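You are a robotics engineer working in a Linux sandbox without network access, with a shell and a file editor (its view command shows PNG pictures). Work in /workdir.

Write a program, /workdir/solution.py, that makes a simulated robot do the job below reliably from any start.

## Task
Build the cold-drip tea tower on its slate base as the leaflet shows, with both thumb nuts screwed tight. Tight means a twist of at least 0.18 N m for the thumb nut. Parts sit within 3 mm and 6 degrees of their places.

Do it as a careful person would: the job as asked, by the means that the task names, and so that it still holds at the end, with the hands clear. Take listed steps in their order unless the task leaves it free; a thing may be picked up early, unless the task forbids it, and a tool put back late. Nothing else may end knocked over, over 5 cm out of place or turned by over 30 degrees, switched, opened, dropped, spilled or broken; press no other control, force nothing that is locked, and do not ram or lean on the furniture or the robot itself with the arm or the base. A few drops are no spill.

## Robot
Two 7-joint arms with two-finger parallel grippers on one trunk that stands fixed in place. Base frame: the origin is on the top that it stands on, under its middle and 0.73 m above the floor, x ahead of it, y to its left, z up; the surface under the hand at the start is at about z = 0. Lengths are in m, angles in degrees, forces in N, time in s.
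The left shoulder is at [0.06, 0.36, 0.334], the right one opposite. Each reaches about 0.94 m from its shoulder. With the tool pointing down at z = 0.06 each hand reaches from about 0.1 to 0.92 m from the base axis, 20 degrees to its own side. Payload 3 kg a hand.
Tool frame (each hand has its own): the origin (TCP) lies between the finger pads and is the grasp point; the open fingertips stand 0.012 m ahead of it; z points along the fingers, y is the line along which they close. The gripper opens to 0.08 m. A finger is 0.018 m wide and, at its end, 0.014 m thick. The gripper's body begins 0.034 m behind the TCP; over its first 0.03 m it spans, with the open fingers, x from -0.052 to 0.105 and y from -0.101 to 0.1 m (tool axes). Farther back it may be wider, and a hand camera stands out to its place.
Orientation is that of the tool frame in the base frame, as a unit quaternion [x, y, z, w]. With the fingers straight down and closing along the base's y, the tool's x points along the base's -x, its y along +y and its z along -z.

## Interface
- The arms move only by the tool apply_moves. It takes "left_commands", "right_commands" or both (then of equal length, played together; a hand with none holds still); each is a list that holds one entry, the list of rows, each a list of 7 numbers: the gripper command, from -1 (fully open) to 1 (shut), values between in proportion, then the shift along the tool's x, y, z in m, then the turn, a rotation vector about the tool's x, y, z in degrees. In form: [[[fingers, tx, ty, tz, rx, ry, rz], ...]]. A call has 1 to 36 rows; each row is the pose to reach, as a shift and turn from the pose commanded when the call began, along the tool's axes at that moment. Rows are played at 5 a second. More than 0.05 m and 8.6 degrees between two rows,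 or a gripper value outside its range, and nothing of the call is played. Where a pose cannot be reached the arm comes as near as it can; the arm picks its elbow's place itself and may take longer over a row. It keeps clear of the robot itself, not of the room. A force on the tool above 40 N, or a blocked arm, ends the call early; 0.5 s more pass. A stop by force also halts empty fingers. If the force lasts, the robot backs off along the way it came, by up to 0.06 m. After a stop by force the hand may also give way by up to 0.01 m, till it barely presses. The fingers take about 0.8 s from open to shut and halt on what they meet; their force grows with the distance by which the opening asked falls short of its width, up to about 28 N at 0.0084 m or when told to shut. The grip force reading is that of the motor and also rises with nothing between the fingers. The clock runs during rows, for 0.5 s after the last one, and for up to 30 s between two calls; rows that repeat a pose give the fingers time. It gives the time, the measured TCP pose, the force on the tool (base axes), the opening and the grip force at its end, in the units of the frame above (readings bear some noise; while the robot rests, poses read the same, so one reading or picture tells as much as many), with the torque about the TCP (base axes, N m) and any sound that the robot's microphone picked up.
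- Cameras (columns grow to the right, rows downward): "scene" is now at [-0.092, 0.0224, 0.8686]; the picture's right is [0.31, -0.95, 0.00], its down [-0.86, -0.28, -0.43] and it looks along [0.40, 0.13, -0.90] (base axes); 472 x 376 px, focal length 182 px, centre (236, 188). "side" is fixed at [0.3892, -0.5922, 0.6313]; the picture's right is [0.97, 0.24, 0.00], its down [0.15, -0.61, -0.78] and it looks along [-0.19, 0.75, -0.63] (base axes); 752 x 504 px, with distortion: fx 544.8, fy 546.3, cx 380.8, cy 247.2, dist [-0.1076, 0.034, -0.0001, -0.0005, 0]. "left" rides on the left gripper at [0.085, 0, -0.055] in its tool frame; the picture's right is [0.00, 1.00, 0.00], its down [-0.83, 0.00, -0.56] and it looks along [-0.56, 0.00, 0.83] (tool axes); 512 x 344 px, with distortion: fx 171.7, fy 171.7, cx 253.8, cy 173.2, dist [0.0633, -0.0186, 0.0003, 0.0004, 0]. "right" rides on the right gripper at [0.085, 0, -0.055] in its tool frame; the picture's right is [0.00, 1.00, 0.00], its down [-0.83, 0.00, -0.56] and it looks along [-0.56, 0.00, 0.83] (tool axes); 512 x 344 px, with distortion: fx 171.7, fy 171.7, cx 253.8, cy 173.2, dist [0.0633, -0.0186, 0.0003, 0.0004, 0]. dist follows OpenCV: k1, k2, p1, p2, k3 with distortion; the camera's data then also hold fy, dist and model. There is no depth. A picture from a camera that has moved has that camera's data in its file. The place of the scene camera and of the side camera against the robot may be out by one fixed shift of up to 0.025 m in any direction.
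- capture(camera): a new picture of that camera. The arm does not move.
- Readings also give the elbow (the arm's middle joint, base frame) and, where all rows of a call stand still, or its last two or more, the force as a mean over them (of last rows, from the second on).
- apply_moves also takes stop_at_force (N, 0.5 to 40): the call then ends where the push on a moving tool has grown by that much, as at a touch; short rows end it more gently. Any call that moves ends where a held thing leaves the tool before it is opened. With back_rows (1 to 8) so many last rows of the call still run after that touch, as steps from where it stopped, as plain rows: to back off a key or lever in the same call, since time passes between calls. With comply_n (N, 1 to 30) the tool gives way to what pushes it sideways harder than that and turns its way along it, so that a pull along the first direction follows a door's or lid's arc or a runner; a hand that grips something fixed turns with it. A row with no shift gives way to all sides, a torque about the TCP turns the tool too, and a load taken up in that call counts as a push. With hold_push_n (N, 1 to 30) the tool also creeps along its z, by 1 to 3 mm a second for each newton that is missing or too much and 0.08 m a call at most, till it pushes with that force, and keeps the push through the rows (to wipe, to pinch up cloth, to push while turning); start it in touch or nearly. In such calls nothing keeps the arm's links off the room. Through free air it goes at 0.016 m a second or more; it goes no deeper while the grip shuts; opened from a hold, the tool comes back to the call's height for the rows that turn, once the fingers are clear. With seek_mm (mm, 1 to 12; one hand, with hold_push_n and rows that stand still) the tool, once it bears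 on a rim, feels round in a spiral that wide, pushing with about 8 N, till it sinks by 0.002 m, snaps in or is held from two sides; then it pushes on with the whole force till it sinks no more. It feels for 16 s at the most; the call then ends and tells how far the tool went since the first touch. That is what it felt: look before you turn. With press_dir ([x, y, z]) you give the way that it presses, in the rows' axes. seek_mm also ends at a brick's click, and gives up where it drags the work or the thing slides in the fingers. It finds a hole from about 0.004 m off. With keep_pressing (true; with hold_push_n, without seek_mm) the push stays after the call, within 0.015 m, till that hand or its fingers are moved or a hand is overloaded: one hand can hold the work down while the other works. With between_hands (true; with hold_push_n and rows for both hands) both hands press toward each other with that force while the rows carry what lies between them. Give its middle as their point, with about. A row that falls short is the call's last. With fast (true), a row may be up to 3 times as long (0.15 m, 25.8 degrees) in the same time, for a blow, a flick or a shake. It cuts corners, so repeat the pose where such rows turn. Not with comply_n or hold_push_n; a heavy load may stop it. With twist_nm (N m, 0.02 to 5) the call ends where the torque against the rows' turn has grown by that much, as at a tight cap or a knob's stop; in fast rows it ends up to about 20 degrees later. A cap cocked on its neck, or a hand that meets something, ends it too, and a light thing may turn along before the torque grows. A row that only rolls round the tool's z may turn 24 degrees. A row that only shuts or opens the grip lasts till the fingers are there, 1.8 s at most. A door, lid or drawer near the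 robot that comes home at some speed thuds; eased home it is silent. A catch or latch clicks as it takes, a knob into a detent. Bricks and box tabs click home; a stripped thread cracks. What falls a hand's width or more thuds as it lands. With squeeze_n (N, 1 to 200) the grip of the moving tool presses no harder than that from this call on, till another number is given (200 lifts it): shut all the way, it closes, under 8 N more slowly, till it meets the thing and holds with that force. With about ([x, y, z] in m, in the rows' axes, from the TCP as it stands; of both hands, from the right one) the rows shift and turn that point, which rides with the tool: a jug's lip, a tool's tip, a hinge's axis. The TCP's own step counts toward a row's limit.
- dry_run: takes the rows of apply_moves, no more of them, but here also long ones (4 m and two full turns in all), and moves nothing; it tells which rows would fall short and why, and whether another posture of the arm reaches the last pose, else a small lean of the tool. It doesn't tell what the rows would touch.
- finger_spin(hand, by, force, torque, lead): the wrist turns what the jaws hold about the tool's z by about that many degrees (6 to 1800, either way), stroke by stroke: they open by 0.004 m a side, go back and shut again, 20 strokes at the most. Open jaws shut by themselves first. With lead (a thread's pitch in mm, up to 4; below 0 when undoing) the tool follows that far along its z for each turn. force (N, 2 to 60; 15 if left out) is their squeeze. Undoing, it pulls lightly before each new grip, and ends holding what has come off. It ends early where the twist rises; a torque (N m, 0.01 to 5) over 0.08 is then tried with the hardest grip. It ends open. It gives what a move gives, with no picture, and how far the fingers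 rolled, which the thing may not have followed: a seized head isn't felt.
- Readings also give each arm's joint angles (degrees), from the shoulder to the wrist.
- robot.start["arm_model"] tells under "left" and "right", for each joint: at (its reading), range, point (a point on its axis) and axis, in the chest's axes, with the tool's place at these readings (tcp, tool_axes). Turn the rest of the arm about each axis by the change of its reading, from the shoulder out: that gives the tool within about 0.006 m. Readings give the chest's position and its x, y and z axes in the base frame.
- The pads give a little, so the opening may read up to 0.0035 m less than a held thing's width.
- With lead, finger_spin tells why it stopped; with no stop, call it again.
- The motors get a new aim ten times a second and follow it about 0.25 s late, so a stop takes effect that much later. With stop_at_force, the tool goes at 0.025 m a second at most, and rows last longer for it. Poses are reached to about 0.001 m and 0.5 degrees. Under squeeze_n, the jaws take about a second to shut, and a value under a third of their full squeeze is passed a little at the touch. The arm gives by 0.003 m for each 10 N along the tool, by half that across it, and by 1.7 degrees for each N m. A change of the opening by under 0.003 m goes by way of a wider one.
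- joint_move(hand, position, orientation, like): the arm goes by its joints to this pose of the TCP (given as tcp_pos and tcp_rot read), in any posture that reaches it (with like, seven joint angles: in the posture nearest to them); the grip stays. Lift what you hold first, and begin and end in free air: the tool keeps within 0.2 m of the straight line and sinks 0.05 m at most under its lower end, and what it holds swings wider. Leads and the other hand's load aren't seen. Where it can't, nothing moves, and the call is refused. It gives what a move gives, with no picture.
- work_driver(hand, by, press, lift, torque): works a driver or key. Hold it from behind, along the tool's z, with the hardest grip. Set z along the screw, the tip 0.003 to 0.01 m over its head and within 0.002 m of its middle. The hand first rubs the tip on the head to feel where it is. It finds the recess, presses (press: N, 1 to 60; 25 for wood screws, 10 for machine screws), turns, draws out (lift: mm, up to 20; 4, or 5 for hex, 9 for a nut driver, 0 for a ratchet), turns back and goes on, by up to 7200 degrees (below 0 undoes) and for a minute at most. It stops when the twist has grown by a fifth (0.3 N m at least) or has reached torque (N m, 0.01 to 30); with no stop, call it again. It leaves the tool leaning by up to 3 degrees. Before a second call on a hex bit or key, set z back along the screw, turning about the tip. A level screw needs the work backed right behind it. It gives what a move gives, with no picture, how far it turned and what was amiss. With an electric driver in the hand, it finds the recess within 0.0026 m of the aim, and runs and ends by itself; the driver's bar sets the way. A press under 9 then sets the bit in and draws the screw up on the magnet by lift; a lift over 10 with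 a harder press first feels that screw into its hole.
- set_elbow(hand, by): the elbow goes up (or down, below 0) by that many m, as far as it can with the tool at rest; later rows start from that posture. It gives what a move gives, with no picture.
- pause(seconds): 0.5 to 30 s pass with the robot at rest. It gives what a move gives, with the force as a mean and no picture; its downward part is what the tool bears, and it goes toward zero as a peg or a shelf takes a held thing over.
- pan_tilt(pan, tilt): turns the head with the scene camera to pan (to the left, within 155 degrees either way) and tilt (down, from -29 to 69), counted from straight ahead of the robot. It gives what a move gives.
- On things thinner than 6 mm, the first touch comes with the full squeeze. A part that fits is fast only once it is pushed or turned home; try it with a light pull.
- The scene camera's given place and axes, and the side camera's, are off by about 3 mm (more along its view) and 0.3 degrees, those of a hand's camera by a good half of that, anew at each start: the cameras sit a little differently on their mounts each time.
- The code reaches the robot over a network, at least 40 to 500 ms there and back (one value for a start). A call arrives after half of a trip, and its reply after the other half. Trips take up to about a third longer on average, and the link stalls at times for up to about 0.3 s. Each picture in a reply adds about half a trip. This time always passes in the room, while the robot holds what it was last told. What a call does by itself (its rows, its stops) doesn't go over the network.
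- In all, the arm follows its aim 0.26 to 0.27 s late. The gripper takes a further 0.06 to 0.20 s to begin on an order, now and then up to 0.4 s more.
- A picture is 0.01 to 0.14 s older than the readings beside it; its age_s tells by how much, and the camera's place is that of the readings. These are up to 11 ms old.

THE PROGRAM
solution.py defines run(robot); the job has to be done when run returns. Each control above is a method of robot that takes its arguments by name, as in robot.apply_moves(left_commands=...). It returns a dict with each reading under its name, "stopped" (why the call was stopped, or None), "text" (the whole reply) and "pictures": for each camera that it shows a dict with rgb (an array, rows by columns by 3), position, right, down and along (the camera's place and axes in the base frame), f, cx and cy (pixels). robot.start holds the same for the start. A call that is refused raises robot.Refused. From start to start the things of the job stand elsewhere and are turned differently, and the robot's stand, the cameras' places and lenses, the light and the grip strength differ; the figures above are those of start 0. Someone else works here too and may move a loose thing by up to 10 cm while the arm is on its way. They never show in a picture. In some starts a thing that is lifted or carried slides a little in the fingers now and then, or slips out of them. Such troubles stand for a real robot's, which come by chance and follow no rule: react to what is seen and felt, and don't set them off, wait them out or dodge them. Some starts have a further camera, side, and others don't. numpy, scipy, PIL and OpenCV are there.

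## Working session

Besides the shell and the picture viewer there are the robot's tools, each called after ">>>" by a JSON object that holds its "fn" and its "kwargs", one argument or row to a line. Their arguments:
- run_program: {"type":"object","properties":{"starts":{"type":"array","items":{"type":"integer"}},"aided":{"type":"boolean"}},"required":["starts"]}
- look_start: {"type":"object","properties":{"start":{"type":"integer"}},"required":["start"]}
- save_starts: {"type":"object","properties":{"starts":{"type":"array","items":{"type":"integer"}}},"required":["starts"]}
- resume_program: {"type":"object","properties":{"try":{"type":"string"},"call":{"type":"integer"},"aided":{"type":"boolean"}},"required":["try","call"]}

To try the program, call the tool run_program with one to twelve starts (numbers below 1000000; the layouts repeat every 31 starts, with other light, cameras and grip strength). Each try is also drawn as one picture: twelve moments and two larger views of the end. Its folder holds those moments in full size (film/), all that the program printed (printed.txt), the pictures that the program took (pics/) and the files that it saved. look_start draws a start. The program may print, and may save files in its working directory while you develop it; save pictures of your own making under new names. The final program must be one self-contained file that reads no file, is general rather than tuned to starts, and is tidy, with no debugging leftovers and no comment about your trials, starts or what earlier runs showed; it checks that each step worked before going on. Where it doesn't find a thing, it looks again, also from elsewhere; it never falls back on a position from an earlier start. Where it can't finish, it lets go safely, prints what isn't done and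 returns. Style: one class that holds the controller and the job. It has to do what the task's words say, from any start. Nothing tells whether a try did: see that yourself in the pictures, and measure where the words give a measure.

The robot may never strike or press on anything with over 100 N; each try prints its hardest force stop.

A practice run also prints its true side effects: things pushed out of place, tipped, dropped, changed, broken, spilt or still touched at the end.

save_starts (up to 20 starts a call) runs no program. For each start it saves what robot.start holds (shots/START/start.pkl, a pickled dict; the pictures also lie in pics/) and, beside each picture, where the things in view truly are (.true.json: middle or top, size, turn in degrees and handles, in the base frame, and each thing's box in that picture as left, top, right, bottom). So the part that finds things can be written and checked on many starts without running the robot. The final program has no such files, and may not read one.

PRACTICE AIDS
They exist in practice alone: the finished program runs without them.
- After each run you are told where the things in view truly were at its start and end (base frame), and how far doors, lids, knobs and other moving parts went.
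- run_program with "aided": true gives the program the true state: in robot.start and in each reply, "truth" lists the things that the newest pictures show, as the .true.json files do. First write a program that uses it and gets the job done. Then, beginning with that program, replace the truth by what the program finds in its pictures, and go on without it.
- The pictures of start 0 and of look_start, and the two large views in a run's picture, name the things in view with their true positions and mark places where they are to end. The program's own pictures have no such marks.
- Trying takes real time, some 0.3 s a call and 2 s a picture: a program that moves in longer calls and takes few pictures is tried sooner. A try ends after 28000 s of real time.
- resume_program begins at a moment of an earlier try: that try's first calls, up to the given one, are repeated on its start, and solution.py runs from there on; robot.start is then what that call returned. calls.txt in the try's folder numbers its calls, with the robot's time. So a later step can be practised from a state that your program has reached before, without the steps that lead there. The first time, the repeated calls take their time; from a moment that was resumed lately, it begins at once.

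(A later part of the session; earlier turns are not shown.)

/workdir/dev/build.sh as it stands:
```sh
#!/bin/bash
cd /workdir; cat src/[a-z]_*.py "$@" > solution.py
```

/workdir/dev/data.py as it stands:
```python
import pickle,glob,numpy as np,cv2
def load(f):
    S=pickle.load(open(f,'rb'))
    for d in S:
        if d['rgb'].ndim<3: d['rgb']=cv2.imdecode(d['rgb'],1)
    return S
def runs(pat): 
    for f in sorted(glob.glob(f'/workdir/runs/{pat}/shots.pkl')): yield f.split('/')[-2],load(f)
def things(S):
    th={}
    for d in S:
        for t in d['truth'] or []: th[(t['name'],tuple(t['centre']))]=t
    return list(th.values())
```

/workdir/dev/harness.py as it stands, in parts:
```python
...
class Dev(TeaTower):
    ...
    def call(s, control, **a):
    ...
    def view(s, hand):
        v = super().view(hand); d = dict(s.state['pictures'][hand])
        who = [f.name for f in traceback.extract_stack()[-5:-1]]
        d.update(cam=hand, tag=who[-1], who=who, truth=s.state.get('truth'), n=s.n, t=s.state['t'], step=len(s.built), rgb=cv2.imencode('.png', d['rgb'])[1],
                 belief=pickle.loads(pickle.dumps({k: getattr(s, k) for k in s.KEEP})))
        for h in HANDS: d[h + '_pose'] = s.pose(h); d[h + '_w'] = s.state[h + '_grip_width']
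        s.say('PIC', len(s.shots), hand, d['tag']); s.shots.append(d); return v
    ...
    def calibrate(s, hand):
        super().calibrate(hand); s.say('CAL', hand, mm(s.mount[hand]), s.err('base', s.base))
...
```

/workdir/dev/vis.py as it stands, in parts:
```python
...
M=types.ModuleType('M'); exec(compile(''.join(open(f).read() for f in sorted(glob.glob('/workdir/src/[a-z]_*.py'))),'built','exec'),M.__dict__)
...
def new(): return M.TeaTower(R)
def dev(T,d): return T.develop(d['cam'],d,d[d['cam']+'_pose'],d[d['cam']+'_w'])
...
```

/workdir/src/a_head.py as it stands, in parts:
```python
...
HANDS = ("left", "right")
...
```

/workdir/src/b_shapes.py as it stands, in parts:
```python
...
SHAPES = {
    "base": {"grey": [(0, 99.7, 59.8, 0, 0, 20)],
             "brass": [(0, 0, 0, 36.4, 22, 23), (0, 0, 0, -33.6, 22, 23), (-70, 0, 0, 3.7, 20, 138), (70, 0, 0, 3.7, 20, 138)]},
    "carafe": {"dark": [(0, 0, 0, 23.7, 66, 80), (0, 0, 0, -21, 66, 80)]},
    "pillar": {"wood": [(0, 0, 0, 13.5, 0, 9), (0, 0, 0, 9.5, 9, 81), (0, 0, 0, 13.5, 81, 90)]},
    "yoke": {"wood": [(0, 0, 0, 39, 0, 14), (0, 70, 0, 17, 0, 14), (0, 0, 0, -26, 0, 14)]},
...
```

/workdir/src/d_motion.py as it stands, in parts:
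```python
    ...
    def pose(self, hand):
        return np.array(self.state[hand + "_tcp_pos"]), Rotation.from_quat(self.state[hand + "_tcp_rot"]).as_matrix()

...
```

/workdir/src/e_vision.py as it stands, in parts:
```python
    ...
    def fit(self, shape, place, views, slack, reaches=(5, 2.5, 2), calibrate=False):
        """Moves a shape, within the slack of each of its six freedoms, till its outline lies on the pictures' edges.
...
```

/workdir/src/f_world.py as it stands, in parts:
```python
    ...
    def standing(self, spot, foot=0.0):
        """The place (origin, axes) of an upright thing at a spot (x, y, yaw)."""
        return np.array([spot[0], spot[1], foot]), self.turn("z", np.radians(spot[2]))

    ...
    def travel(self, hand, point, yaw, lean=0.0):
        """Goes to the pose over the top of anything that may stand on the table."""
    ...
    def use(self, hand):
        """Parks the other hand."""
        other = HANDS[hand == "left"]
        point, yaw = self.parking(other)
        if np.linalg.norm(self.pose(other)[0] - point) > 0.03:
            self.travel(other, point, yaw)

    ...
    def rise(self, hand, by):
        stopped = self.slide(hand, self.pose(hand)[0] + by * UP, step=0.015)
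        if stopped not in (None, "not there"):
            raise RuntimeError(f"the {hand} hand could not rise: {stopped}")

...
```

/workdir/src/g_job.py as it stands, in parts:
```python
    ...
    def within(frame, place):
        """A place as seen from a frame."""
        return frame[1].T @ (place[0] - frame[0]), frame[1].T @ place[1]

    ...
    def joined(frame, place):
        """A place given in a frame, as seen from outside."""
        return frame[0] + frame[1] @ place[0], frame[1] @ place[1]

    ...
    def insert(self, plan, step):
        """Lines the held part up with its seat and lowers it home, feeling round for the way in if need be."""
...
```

```bash
cd /workdir && python - <<'E'
import json,numpy as np,glob
f=sorted(glob.glob('runs/*/fine.json'))[-1]
o=json.load(open(f)); q0=np.array(o[0][5])
for tag,t,c,p,r,q in o[:36]: print(f"{tag:7s}",' '.join(f'{x:5.1f}' for x in c),'| p',' '.join(f'{x:5.1f}' for x in np.array(p)),'|',' '.join(f'{x:5.1f}' for x in np.array(q)-q0))
E
cat > dev/m_fine.py <<'E'
class Main(Dev):
    def main(s):
        h='left'
        for hand in HANDS: s.rise(hand, max(0.36 - s.pose(hand)[0][2], 0))
        s.use(h); b=[t for t in s.robot.start['truth'] if t['name']=='slate base'][0]; s.base=np.array([*b['centre'][:2],b['yaw']]); s.leaflet=np.array([.64,0,0])
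        s.calibrate(h)
        s.travel(h,np.array([*s.base[:2]+(0.03,-.02),.2]),-40)
        cmd=np.zeros(6)
        def rec(tag):
            s.view(h); s.shots[-1].update(tag=tag,cmd=cmd.copy(),q=s.state[h+'_joint angles'])
        def step(d,n=1,rep=0,tag=''):
            d=np.array(d,float); rows=[[-1,*(d*[.001,.001,.001,1,1,1]*min(i+1,n)/n).tolist()] for i in range(n+rep)]
            s.call('apply_moves',left_commands=[rows]); cmd[:]+=d; rec(tag)
        for _ in range(2): s.call('pause',seconds=.5); rec('pause')
        for ax,size in ((0,.4),(1,.4),(4,.1),(5,.1)):
            for sg in (1,-1):
                for _ in range(6): step(np.eye(6)[ax]*size*sg,tag='small')
        for _ in range(6): step((0,0,3,0,0,0),n=2,tag='vert')
        for ax in (0,1):
            for sg in (1,-1): step(np.eye(6)[ax]*8*sg,n=4,tag='big')
E
dev/build.sh dev/harness.py dev/m_fine.py
```

```text
pause     0.0   0.0   0.0 | p  -0.1  -0.1   0.0 |   0.0   0.0   0.0   0.0   0.0   0.0   0.0
pause     0.0   0.0   0.0 | p  -0.1  -0.1   0.1 |   0.0   0.0   0.0   0.0   0.0   0.0   0.0
pause     0.0   0.0   0.0 | p  -0.1  -0.1   0.1 |   0.0   0.0   0.0   0.0   0.0   0.0   0.0
small     0.4   0.0   0.0 | p   0.7   0.6   0.1 |  -0.1  -0.2  -0.1   0.2   0.1   0.0   0.0
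small     0.8   0.0   0.0 | p   1.5  -0.5   0.2 |   0.0  -0.3   0.0   0.2   0.1   0.0   0.1
small     1.2   0.0   0.0 | p   2.5  -0.3   0.4 |   0.0  -0.4   0.0   0.4   0.1  -0.1   0.0
small     1.6   0.0   0.0 | p   3.2  -0.5   0.4 |   0.0  -0.6   0.0   0.6   0.2  -0.1   0.0
small     2.0   0.0   0.0 | p   3.2  -0.3   0.6 |   0.0  -0.5   0.0   0.6   0.2  -0.1   0.0
small     2.4   0.0   0.0 | p   3.2  -0.3   0.6 |   0.0  -0.5   0.0   0.6   0.2  -0.1   0.0
small     2.8   0.0   0.0 | p   3.9  -0.9   0.7 |   0.0  -0.6   0.0   0.7   0.2  -0.1   0.1
small     3.2   0.0   0.0 | p   4.6  -0.1   0.5 |   0.0  -0.7   0.0   0.8   0.2  -0.2   0.0
small     2.8   0.0   0.0 | p   3.7  -0.9   1.8 |   0.0  -0.5   0.1   0.7   0.2  -0.3   0.1
small     2.4   0.0   0.0 | p   3.7  -0.9   1.7 |   0.0  -0.5   0.1   0.8   0.2  -0.3   0.1
small     2.0   0.0   0.0 | p   3.7  -0.9   1.7 |   0.0  -0.5   0.1   0.8   0.2  -0.3   0.1
small     1.6   0.0   0.0 | p   3.7  -0.9   1.7 |   0.0  -0.5   0.1   0.8   0.2  -0.3   0.1
small     1.2   0.0   0.0 | p   3.2  -0.1   1.8 |   0.0  -0.4   0.0   0.7   0.2  -0.3   0.0
small     0.8   0.0   0.0 | p   2.7  -0.8   1.9 |   0.0  -0.2   0.1   0.5   0.1  -0.3   0.1
small     0.4   0.0   0.0 | p   1.7   0.3   1.3 |  -0.1  -0.1   0.0   0.3   0.1  -0.2   0.0
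small     0.0   0.0   0.0 | p   1.6   0.2   1.2 |  -0.1  -0.2   0.0   0.3   0.1  -0.2   0.0
small     0.0   0.4   0.0 | p   1.6   0.2   1.3 |  -0.1  -0.2   0.0   0.3   0.1  -0.2   0.0
small     0.0   0.8   0.0 | p   1.6   0.2   1.3 |  -0.1  -0.2   0.0   0.3   0.1  -0.2   0.0
small     0.0   1.2   0.0 | p   1.6   0.2   1.3 |  -0.1  -0.2   0.0   0.3   0.1  -0.2   0.0
small     0.0   1.6   0.0 | p   1.6   0.2   1.3 |  -0.1  -0.2   0.0   0.3   0.1  -0.2   0.0
small     0.0   2.0   0.0 | p   1.6   1.8   1.4 |  -0.2  -0.2  -0.1   0.4   0.1  -0.2  -0.2
small     0.0   2.4   0.0 | p   1.6   1.7   1.4 |  -0.2  -0.2  -0.1   0.4   0.1  -0.2  -0.2
small     0.0   2.8   0.0 | p   1.6   1.8   1.4 |  -0.2  -0.2  -0.1   0.4   0.1  -0.2  -0.2
small     0.0   3.2   0.0 | p   1.6   3.2   1.6 |  -0.3  -0.3  -0.2   0.5   0.1  -0.2  -0.4
small     0.0   2.8   0.0 | p   1.0   2.2   1.5 |  -0.2  -0.1  -0.1   0.3   0.1  -0.2  -0.2
small     0.0   2.4   0.0 | p   1.8   1.5   1.4 |  -0.2  -0.2  -0.1   0.4   0.1  -0.2  -0.2
small     0.0   2.0   0.0 | p   1.8   1.7   1.5 |  -0.2  -0.2  -0.1   0.4   0.1  -0.2  -0.2
small     0.0   1.6   0.0 | p   1.8   1.7   1.4 |  -0.2  -0.2  -0.1   0.4   0.1  -0.2  -0.2
small     0.0   1.2   0.0 | p   1.8   1.6   1.4 |  -0.2  -0.2  -0.1   0.4   0.1  -0.2  -0.2
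small     0.0   0.8   0.0 | p   0.7   0.7   1.6 |  -0.2   0.0   0.0   0.2   0.1  -0.2  -0.1
small     0.0   0.4   0.0 | p   1.6   0.0   1.7 |  -0.1  -0.1   0.0   0.4   0.1  -0.3   0.0
small     0.0   0.0   0.0 | p   1.6   0.1   1.7 |  -0.1  -0.1   0.0   0.4   0.1  -0.2   0.0
small     0.0   0.0   0.4 | p   1.5   0.1   1.7 |  -0.1  -0.1   0.0   0.4   0.1  -0.2   0.0
```

>>> {"fn": "run_program", "kwargs": {
  "starts": [11],
  "aided": true
}}

```text
start 11: the program ran to its end; ended at 109 s after 130 calls; force stops 0; side effects: none; picture: runs/011_start11/film.png
truly, at the start (base frame, m): slate base middle [0.325, -0.07, 0.07], turned -90.0 degrees; carafe middle [0.197, -0.171, 0.04], turned 108.0 degrees; pillar middle [0.316, 0.272, 0.045], turned 153.0 degrees; pillar middle [0.447, -0.197, 0.045], turned -86.0 degrees; yoke middle [0.473, 0.236, 0.007], turned -93.0 degrees; leaf chamber middle [0.112, 0.127, 0.034], turned -43.0 degrees; filter middle [0.298, -0.31, 0.039], turned -72.0 degrees; drip valve middle [0.073, -0.18, 0.02], turned -21.0 degrees; water globe middle [0.484, -0.061, 0.037], turned 88.0 degrees; globe lid middle [0.4, -0.404, 0.014], turned -143.0 degrees; thumb nut middle [0.442, 0.042, 0.011], turned 64.0 degrees; thumb nut middle [0.351, -0.221, 0.011], turned 53.0 degrees; leaflet middle [0.643, -0.094, 0.133], turned -90.0 degrees
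truly, at the end (base frame, m): slate base middle [0.325, -0.07, 0.07], turned -90.0 degrees; carafe middle [0.197, -0.171, 0.04], turned 108.0 degrees; pillar middle [0.316, 0.272, 0.045], turned 153.0 degrees; pillar middle [0.447, -0.197, 0.045], turned -86.0 degrees; yoke middle [0.473, 0.236, 0.007], turned -93.0 degrees; leaf chamber middle [0.112, 0.127, 0.034], turned -43.0 degrees; filter middle [0.298, -0.31, 0.039], turned -72.0 degrees; drip valve middle [0.073, -0.18, 0.02], turned -21.0 degrees; water globe middle [0.484, -0.061, 0.037], turned 88.0 degrees; globe lid middle [0.4, -0.404, 0.014], turned -143.0 degrees; thumb nut middle [0.442, 0.042, 0.011], turned 64.0 degrees; thumb nut middle [0.351, -0.221, 0.011], turned 53.0 degrees; leaflet middle [0.643, -0.094, 0.133], turned -90.0 degrees
built 0 cpu 4
```

```bash
cd /workdir && cat > tmp/t.py <<'E'
import sys; sys.path.insert(0,'dev')
from vis import *
from scipy.spatial.transform import Rotation as Ro
S=[d for d in load(sorted(glob.glob('runs/*/shots.pkl'))[-1]) if 'cmd' in d]; T=new(); T.mount=S[0]['belief']['mount']; base=S[0]['belief']['base']
d0=S[0]; p0,R0=d0['left_pose']; ref=None
f=lambda v:' '.join(f'{x:5.2f}' for x in v)
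for d in S:
    # fit with the first picture's camera data: the base's apparent motion is the hand's true motion
    e=dict(d,**{k:d0[k] for k in('position','right','down','along','left_pose')}); v=dev(T,e)
    g=T.standing(base); g=(g[0]-R0@d['cmd'][:3]/1000,g[1])
    pl,met=T.fit(M.SHAPES['base'],g,[v],np.array([.003,.003,.003,.02,.02,.02]),(3,2,2))
    if ref is None: ref=pl
    tool=T.joined(ref,T.within(pl,(p0,R0))); tr=T.within((p0,R0),tool)
    rd=T.within((p0,R0),d['left_pose']); p,R=d['left_pose']
    A0=np.array([d0[k] for k in('right','down','along')]); A=np.array([d[k] for k in('right','down','along')])
    print(f"{d['tag']:5s}",f(d['cmd'][[0,1,2,4,5]]),'| true',f(tr[0]*1000),f(Ro.from_matrix(tr[1]).as_rotvec(degrees=True)),'| read',f(rd[0]*1000),f(Ro.from_matrix(rd[1]).as_rotvec(degrees=True)),'| cam',f(R0.T@(np.array(d['position'])-d0['position'])*1000),f(R0.T@Ro.from_matrix(A.T@A0).as_rotvec(degrees=True)))
E
python tmp/t.py
```

```text
pause  0.00  0.00  0.00  0.00  0.00 | true  0.00 -0.00 -0.00 -0.00 -0.00 -0.00 | read  0.00  0.00  0.00  0.00  0.00  0.00 | cam  0.00  0.00  0.00 -0.00  0.00 -0.00
pause  0.00  0.00  0.00  0.00  0.00 | true -0.03 -0.00 -0.01  0.00  0.01  0.01 | read  0.00  0.00  0.00  0.00  0.00  0.00 | cam  0.00  0.00  0.00  0.00 -0.00  0.00
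small  0.40  0.00  0.00  0.00  0.00 | true -0.04 -0.00 -0.00  0.00  0.01  0.01 | read  0.00 -0.00 -0.10  0.00  0.00  0.00 | cam  0.00  0.00  0.00  0.00 -0.00  0.00
small  0.80  0.00  0.00  0.00  0.00 | true -0.00  0.04 -0.00  0.01 -0.00  0.01 | read  0.00  0.00  0.00  0.00  0.00  0.00 | cam  0.00  0.00  0.00 -0.00  0.00 -0.00
small  1.20  0.00  0.00  0.00  0.00 | true  1.54  0.21  0.08  0.01 -0.05 -0.00 | read  1.34  0.05 -0.10  0.00  0.00  0.00 | cam  1.47  0.20 -0.00  0.01 -0.02 -0.01
small  1.60  0.00  0.00  0.00  0.00 | true  1.56  0.23  0.14  0.01 -0.06  0.00 | read  1.34  0.05  0.00  0.00  0.00  0.00 | cam  1.47  0.20  0.10  0.01 -0.01 -0.01
small  2.00  0.00  0.00  0.00  0.00 | true  1.54  0.19  0.12  0.00 -0.04 -0.01 | read  1.34  0.05  0.00  0.00  0.00  0.00 | cam  1.47  0.20 -0.00  0.01 -0.01 -0.01
small  2.40  0.00  0.00  0.00  0.00 | true  2.36 -0.51 -0.96  0.01 -0.06  0.03 | read  2.32 -0.51 -1.00  0.00  0.00  0.00 | cam  2.10 -0.45 -0.70 -0.00 -0.01  0.01
small  2.00  0.00  0.00  0.00  0.00 | true  1.51  0.27 -0.79  0.01 -0.04 -0.03 | read  1.54  0.28 -0.90  0.00  0.00  0.00 | cam  1.32  0.33 -0.80 -0.00 -0.01 -0.03
small  1.60  0.00  0.00  0.00  0.00 | true  1.59  0.24 -0.84  0.02 -0.06 -0.01 | read  1.61  0.21 -0.90  0.00  0.00  0.00 | cam  1.40  0.26 -0.80 -0.00 -0.02 -0.02
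small  1.20  0.00  0.00  0.00  0.00 | true  1.56  0.25 -0.85  0.02 -0.05 -0.01 | read  1.61  0.21 -0.90  0.00  0.00  0.00 | cam  1.40  0.26 -0.80 -0.00 -0.02 -0.02
small  0.80  0.00  0.00  0.00  0.00 | true  1.55  0.23 -0.81  0.02 -0.05 -0.01 | read  1.61  0.21 -0.90  0.00  0.00  0.00 | cam  1.33  0.19 -0.80 -0.00 -0.02 -0.02
small  0.40  0.00  0.00  0.00  0.00 | true  0.08  0.07 -0.70 -0.01 -0.01  0.00 | read  0.42  0.03 -0.70  0.00  0.00  0.00 | cam  0.05  0.21 -0.70  0.00 -0.00 -0.01
small  0.00  0.00  0.00  0.00  0.00 | true  0.06  0.03 -0.83 -0.01 -0.01 -0.01 | read  0.42  0.03 -0.80  0.00  0.00  0.00 | cam -0.01  0.14 -0.70  0.00 -0.00 -0.01
small  0.00  0.40  0.00  0.00  0.00 | true -0.73  0.77 -0.73  0.01 -0.03 -0.00 | read -0.69  0.57 -0.80  0.00  0.00  0.00 | cam -0.78  0.78 -0.70  0.02  0.01 -0.02
small  0.00  0.80  0.00  0.00  0.00 | true -0.68  0.63 -0.74 -0.01 -0.03 -0.00 | read -0.63  0.65 -0.70  0.00  0.00  0.00 | cam -0.70  0.71 -0.70  0.02  0.00 -0.01
small  0.00  1.20  0.00  0.00  0.00 | true -0.07  1.55 -0.74  0.01 -0.02 -0.01 | read -0.07  1.62 -0.51  0.00 -0.00 -0.11 | cam -0.15  1.69 -0.81  0.01  0.01 -0.03
small  0.00  1.60  0.00  0.00  0.00 | true -0.08  1.47 -0.71 -0.01 -0.01  0.01 | read -0.06  1.48 -0.51  0.00  0.00  0.00 | cam -0.07  1.62 -0.71  0.00  0.02 -0.02
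small  0.00  2.00  0.00  0.00  0.00 | true -0.07  1.46 -0.72 -0.01 -0.02 -0.01 | read -0.06  1.48 -0.51  0.00  0.00  0.00 | cam -0.07  1.62 -0.71  0.00  0.01 -0.02
small  0.00  2.40  0.00  0.00  0.00 | true  0.53  2.35 -0.74  0.01 -0.01 -0.00 | read  0.80  2.20 -0.61  0.00 -0.00 -0.11 | cam  0.55  2.53 -0.91  0.01 -0.02 -0.02
small  0.00  2.00  0.00  0.00  0.00 | true -0.12  1.39 -0.62 -0.02  0.00  0.01 | read  0.00  1.56 -0.61  0.00  0.00  0.00 | cam  0.00  1.56 -0.41 -0.01  0.01  0.00
small  0.00  1.60  0.00  0.00  0.00 | true -0.11  1.48 -0.67 -0.01 -0.01 -0.00 | read  0.08  1.50 -0.61  0.00  0.00  0.00 | cam -0.01  1.70 -0.51 -0.00 -0.00 -0.01
small  0.00  1.20  0.00  0.00  0.00 | true -0.12  1.50 -0.65 -0.01 -0.00  0.00 | read  0.08  1.50 -0.61  0.00  0.00  0.00 | cam -0.01  1.70 -0.51 -0.00 -0.00 -0.01
small  0.00  0.80  0.00  0.00  0.00 | true  0.06 -0.00 -0.61 -0.01 -0.00  0.02 | read  0.01 -0.14 -0.50  0.00  0.00  0.00 | cam  0.13  0.15 -0.60  0.01 -0.01 -0.00
small  0.00  0.40  0.00  0.00  0.00 | true  0.03  0.10 -0.59 -0.01  0.00 -0.01 | read  0.00 -0.00 -0.50  0.00  0.00  0.00 | cam  0.05  0.21 -0.60  0.02 -0.01 -0.01
small  0.00  0.00  0.00  0.00  0.00 | true  0.01  0.08 -0.59 -0.01  0.02 -0.00 | read  0.00 -0.00 -0.50  0.00  0.00  0.00 | cam  0.13  0.15 -0.60  0.02 -0.01 -0.01
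small  0.00  0.00  0.00  0.10  0.00 | true  0.01  0.11 -0.59 -0.00  0.01 -0.01 | read  0.00 -0.00 -0.50  0.00  0.00  0.00 | cam  0.13  0.15 -0.60  0.02 -0.01 -0.01
small  0.00  0.00  0.00  0.20  0.00 | true -0.01  0.10 -0.60 -0.01  0.02 -0.01 | read  0.00 -0.00 -0.50  0.00  0.00  0.00 | cam  0.13  0.15 -0.60  0.02 -0.01 -0.01
small  0.00  0.00  0.00  0.30  0.00 | true  0.03  0.07 -0.61 -0.01  0.01 -0.01 | read  0.00 -0.00 -0.50  0.00  0.00  0.00 | cam  0.13  0.15 -0.60  0.02 -0.01 -0.01
small  0.00  0.00  0.00  0.40  0.00 | true  0.05  0.10 -0.59 -0.01  0.00 -0.02 | read  0.00 -0.00 -0.50  0.00  0.00  0.00 | cam  0.13  0.15 -0.60  0.02 -0.01 -0.01
small  0.00  0.00  0.00  0.50  0.00 | true  0.04  0.08 -0.57 -0.38  0.28  0.01 | read -0.14 -0.01 -0.50 -0.39  0.26 -0.00 | cam -0.28 -0.03 -1.00 -0.36  0.31 -0.01
small  0.00  0.00  0.00  0.60  0.00 | true  0.07  0.10 -0.61 -0.37  0.27 -0.01 | read -0.06 -0.08 -0.50 -0.39  0.26 -0.00 | cam -0.28 -0.03 -1.10 -0.36  0.31 -0.01
small  0.00  0.00  0.00  0.50  0.00 | true  0.01  0.06 -0.61 -0.39  0.29 -0.00 | read -0.14 -0.01 -0.50 -0.39  0.26 -0.00 | cam -0.20 -0.09 -1.10 -0.36  0.31 -0.01
small  0.00  0.00  0.00  0.40  0.00 | true  0.05  0.09 -0.62 -0.38  0.27 -0.01 | read -0.06 -0.08 -0.50 -0.39  0.26 -0.00 | cam -0.28 -0.03 -1.10 -0.36  0.31 -0.01
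small  0.00  0.00  0.00  0.30  0.00 | true  0.04  0.09 -0.61 -0.38  0.27  0.00 | read -0.14 -0.01 -0.50 -0.39  0.26 -0.00 | cam -0.28 -0.03 -1.10 -0.36  0.31 -0.01
small  0.00  0.00  0.00  0.20  0.00 | true  0.08  0.08 -0.61 -0.38  0.26  0.00 | read -0.14 -0.01 -0.50 -0.39  0.26 -0.00 | cam -0.20 -0.09 -1.10 -0.36  0.31 -0.01
small  0.00  0.00  0.00  0.10  0.00 | true  0.09  0.14 -0.57 -0.02 -0.00 -0.02 | read  0.13  0.15 -0.40  0.00 -0.00 -0.11 | cam  0.12  0.29 -0.60 -0.01 -0.00 -0.01
small  0.00  0.00  0.00  0.00  0.00 | true  0.05  0.13 -0.53 -0.02 -0.01 -0.01 | read -0.01  0.14 -0.40  0.00  0.00  0.00 | cam  0.05  0.21 -0.60 -0.01 -0.00 -0.01
small  0.00  0.00  0.00  0.00  0.10 | true  0.03  0.11 -0.53 -0.02 -0.00 -0.01 | read -0.01  0.14 -0.40  0.00  0.00  0.00 | cam  0.05  0.21 -0.60 -0.01 -0.00 -0.01
small  0.00  0.00  0.00  0.00  0.20 | true  0.06  0.12 -0.54 -0.02 -0.00 -0.01 | read -0.01  0.14 -0.40  0.00  0.00  0.00 | cam  0.05  0.21 -0.60 -0.01 -0.00 -0.01
small  0.00  0.00  0.00  0.00  0.30 | true  0.09  0.22 -0.52 -0.00 -0.02  0.48 | read -0.01  0.14 -0.40  0.00  0.00  0.51 | cam  0.05  1.00 -0.50  0.00  0.00  0.49
small  0.00  0.00  0.00  0.00  0.40 | true  0.10  0.22 -0.51  0.00 -0.02  0.48 | read -0.01  0.14 -0.40  0.00  0.00  0.51 | cam  0.05  1.00 -0.50  0.00  0.00  0.49
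small  0.00  0.00  0.00  0.00  0.50 | true  0.12  0.20 -0.53 -0.00 -0.03  0.48 | read -0.01  0.14 -0.40  0.00  0.00  0.51 | cam  0.05  1.00 -0.50  0.00  0.00  0.49
small  0.00  0.00  0.00  0.00  0.60 | true  0.09  0.24 -0.51  0.01 -0.03  0.49 | read -0.01  0.14 -0.40  0.00  0.00  0.51 | cam  0.05  1.00 -0.50  0.00  0.00  0.49
small  0.00  0.00  0.00  0.00  0.50 | true  0.12  0.21 -0.52  0.00 -0.03  0.48 | read -0.01  0.14 -0.40  0.00  0.00  0.51 | cam  0.13  0.93 -0.50  0.00  0.00  0.49
small  0.00  0.00  0.00  0.00  0.40 | true  0.11  0.19 -0.55  0.00 -0.03  0.48 | read -0.01  0.14 -0.40  0.00  0.00  0.51 | cam  0.05  1.00 -0.50  0.00  0.00  0.49
small  0.00  0.00  0.00  0.00  0.30 | true  0.11  0.21 -0.54  0.00 -0.03  0.48 | read -0.01  0.14 -0.40  0.00  0.00  0.51 | cam  0.05  1.00 -0.50  0.00  0.00  0.49
small  0.00  0.00  0.00  0.00  0.20 | true  0.12  0.18 -0.53 -0.01 -0.03  0.48 | read -0.01  0.14 -0.40  0.00  0.00  0.51 | cam  0.05  1.00 -0.50  0.00  0.00  0.49
small  0.00  0.00  0.00  0.00  0.10 | true  0.10  0.22 -0.51  0.00 -0.03  0.48 | read -0.01  0.14 -0.40  0.00  0.00  0.51 | cam  0.05  1.00 -0.50  0.00  0.00  0.49
small  0.00  0.00  0.00  0.00  0.00 | true  0.01  0.12 -0.45 -0.02  0.02 -0.00 | read -0.01  0.14 -0.30  0.00  0.00  0.00 | cam  0.04  0.36 -0.60  0.01 -0.01 -0.02
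vert   0.00  0.00  3.00  0.00  0.00 | true  0.04  0.23  2.37  0.01 -0.02  0.00 | read  0.06  0.09  2.30  0.00  0.00  0.00 | cam -0.01  0.15  2.30 -0.01  0.01 -0.01
vert   0.00  0.00  6.00  0.00  0.00 | true -0.01  0.24  5.57 -0.01 -0.00  0.01 | read  0.33  0.27  5.80  0.00  0.00  0.00 | cam  0.04  0.38  5.50 -0.02 -0.00 -0.02
vert   0.00  0.00  9.00  0.00  0.00 | true -0.03  0.26  8.89 -0.00 -0.03  0.00 | read  0.14  0.05  8.80  0.00  0.00  0.00 | cam  0.11  0.33  8.90 -0.00 -0.01 -0.03
vert   0.00  0.00 12.00  0.00  0.00 | true -0.08  0.24 12.22 -0.02  0.01  0.01 | read -0.10  0.26 12.20  0.00  0.00  0.00 | cam -0.11  0.40 12.00 -0.01  0.02 -0.01
vert   0.00  0.00 15.00  0.00  0.00 | true -0.05  0.30 14.77 -0.01  0.00  0.01 | read  0.04  0.28 14.70  0.00  0.00  0.00 | cam  0.04  0.28 14.80 -0.01  0.01 -0.01
vert   0.00  0.00 18.00  0.00  0.00 | true -0.02  0.33 18.16 -0.03  0.00  0.00 | read  0.11  0.38 18.20  0.00  0.00  0.00 | cam  0.09  0.52 18.00  0.01  0.01  0.00
big    8.00  0.00 18.00  0.00  0.00 | true  8.40 -0.07 18.14  0.03 -0.08  0.03 | read  8.33 -0.24 18.11  0.00  0.00  0.00 | cam  8.18 -0.25 18.01  0.00 -0.01 -0.01
big    0.00  0.00 18.00  0.00  0.00 | true  0.06  0.81 18.05  0.01  0.01  0.00 | read  0.13  0.87 18.30  0.00  0.00  0.00 | cam -0.06  0.64 17.90 -0.00  0.02 -0.02
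big    0.00  8.00 18.00  0.00  0.00 | true  0.79  8.25 17.65  0.03 -0.07 -0.05 | read  0.71  7.95 17.47  0.00 -0.00 -0.11 | cam  0.74  8.31 17.56 -0.00 -0.03 -0.02
big    0.00  0.00 18.00  0.00  0.00 | true  0.21  0.19 17.95 -0.03  0.03  0.02 | read  0.29 -0.04 17.80 -0.04 -0.11  0.00 | cam  0.31  0.46 17.90 -0.03  0.01 -0.02
```

```bash
cd /workdir && ls -la . src dev tmp | head -100 && wc -l src/*.py dev/*.py
```

```text
.:
total 100
drwxr-xr-x  9 agent agent  4096 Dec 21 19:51 .
drwxr-xr-x 22 root  root   4096 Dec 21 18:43 ..
drwxr-xr-x  2 agent agent  4096 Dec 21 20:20 dev
drwxr-xr-x  2 agent agent  4096 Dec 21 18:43 pics
drwxr-xr-x 32 agent agent  4096 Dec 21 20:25 runs
drwxr-xr-x 33 agent agent  4096 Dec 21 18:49 shots
-rw-r--r--  1 agent agent 65292 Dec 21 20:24 solution.py
drwxr-xr-x  2 agent agent  4096 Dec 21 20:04 src
drwxr-xr-x  3 agent agent  4096 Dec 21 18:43 start0
drwxr-xr-x  2 agent agent  4096 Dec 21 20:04 tmp

dev:
total 92
drwxr-xr-x 2 agent agent  4096 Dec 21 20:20 .
drwxr-xr-x 9 agent agent  4096 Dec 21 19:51 ..
-rw-r--r-- 1 agent agent  7767 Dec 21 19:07 aided1.py
-rwxr-xr-x 1 agent agent    63 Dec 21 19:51 build.sh
-rw-r--r-- 1 agent agent   426 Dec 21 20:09 data.py
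-rw-r--r-- 1 agent agent  1854 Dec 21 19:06 fake.py
-rw-r--r-- 1 agent agent  2269 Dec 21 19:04 geo.py
-rw-r--r-- 1 agent agent  5256 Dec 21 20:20 harness.py
-rw-r--r-- 1 agent agent  2480 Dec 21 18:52 lib0.py
-rw-r--r-- 1 agent agent  1345 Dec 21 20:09 m_closeups.py
-rw-r--r-- 1 agent agent  1130 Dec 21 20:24 m_fine.py
-rw-r--r-- 1 agent agent 15037 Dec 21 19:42 motion.py
-rwxr-xr-x 1 agent agent   238 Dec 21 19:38 pr.sh
-rw-r--r-- 1 agent agent   745 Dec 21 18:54 sheet.py
-rw-r--r-- 1 agent agent   732 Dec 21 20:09 ss.py
-rw-r--r-- 1 agent agent  2497 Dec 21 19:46 survey1.py
-rw-r--r-- 1 agent agent   258 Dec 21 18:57 truth.py
-rw-r--r-- 1 agent agent  1570 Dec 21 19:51 vis.py

src:
total 84
drwxr-xr-x 2 agent agent  4096 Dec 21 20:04 .
drwxr-xr-x 9 agent agent  4096 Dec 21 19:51 ..
-rw-r--r-- 1 agent agent  2462 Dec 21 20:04 a_head.py
-rw-r--r-- 1 agent agent  4649 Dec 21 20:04 b_shapes.py
-rw-r--r-- 1 agent agent   481 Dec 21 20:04 c_init.py
-rw-r--r-- 1 agent agent 13190 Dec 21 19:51 d_motion.py
-rw-r--r-- 1 agent agent 13849 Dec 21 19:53 e_vision.py
-rw-r--r-- 1 agent agent  9928 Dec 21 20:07 f_world.py
-rw-r--r-- 1 agent agent 14347 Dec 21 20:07 g_job.py

tmp:
total 23528
drwxr-xr-x 2 agent agent    4096 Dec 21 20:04 .
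drwxr-xr-x 9 agent agent    4096 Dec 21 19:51 ..
-rw-r--r-- 1 agent agent   46934 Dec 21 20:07 a.png
-rw-r--r-- 1 agent agent 2579070 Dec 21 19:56 b.png
-rw-r--r-- 1 agent agent 2864785 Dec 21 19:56 c.png
-rw-r--r-- 1 agent agent    2919 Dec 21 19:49 col.py
-rw-r--r-- 1 agent agent  875844 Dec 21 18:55 d.png
-rw-r--r-- 1 agent agent    1441 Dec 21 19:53 det.py
-rw-r--r-- 1 agent agent 1232036 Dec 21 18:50 l1.png
-rw-r--r-- 1 agent agent 3498299 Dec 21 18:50 lefts.png
-rw-r--r-- 1 agent agent    1527 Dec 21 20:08 p1.txt
-rw-r--r-- 1 agent agent    1512 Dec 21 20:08 p2.txt
-rw-r--r-- 1 agent agent    1559 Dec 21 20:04 plan.py
-rw-r--r-- 1 agent agent 4117643 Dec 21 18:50 scenes.png
-rw-r--r-- 1 agent agent 1065693 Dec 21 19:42 shots.pkl
-rw-r--r-- 1 agent agent 1287903 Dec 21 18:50 side0.png
-rw-r--r-- 1 agent agent 1471164 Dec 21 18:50 side1.png
-rw-r--r-- 1 agent agent 1457957 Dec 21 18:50 side2.png
-rw-r--r-- 1 agent agent 3535966 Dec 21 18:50 sides.png
-rw-r--r-- 1 agent agent    1276 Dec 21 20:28 t.py
    39 src/a_head.py
    59 src/b_shapes.py
    15 src/c_init.py
   237 src/d_motion.py
   215 src/e_vision.py
   196 src/f_world.py
   279 src/g_job.py
   119 dev/aided1.py
    13 dev/data.py
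    29 dev/fake.py
    37 dev/geo.py
    73 dev/harness.py
    47 dev/lib0.py
    23 dev/m_closeups.py
    20 dev/m_fine.py
   274 dev/motion.py
    16 dev/sheet.py
    12 dev/ss.py
    45 dev/survey1.py
     7 dev/truth.py
    26 dev/vis.py
  1781 total
```

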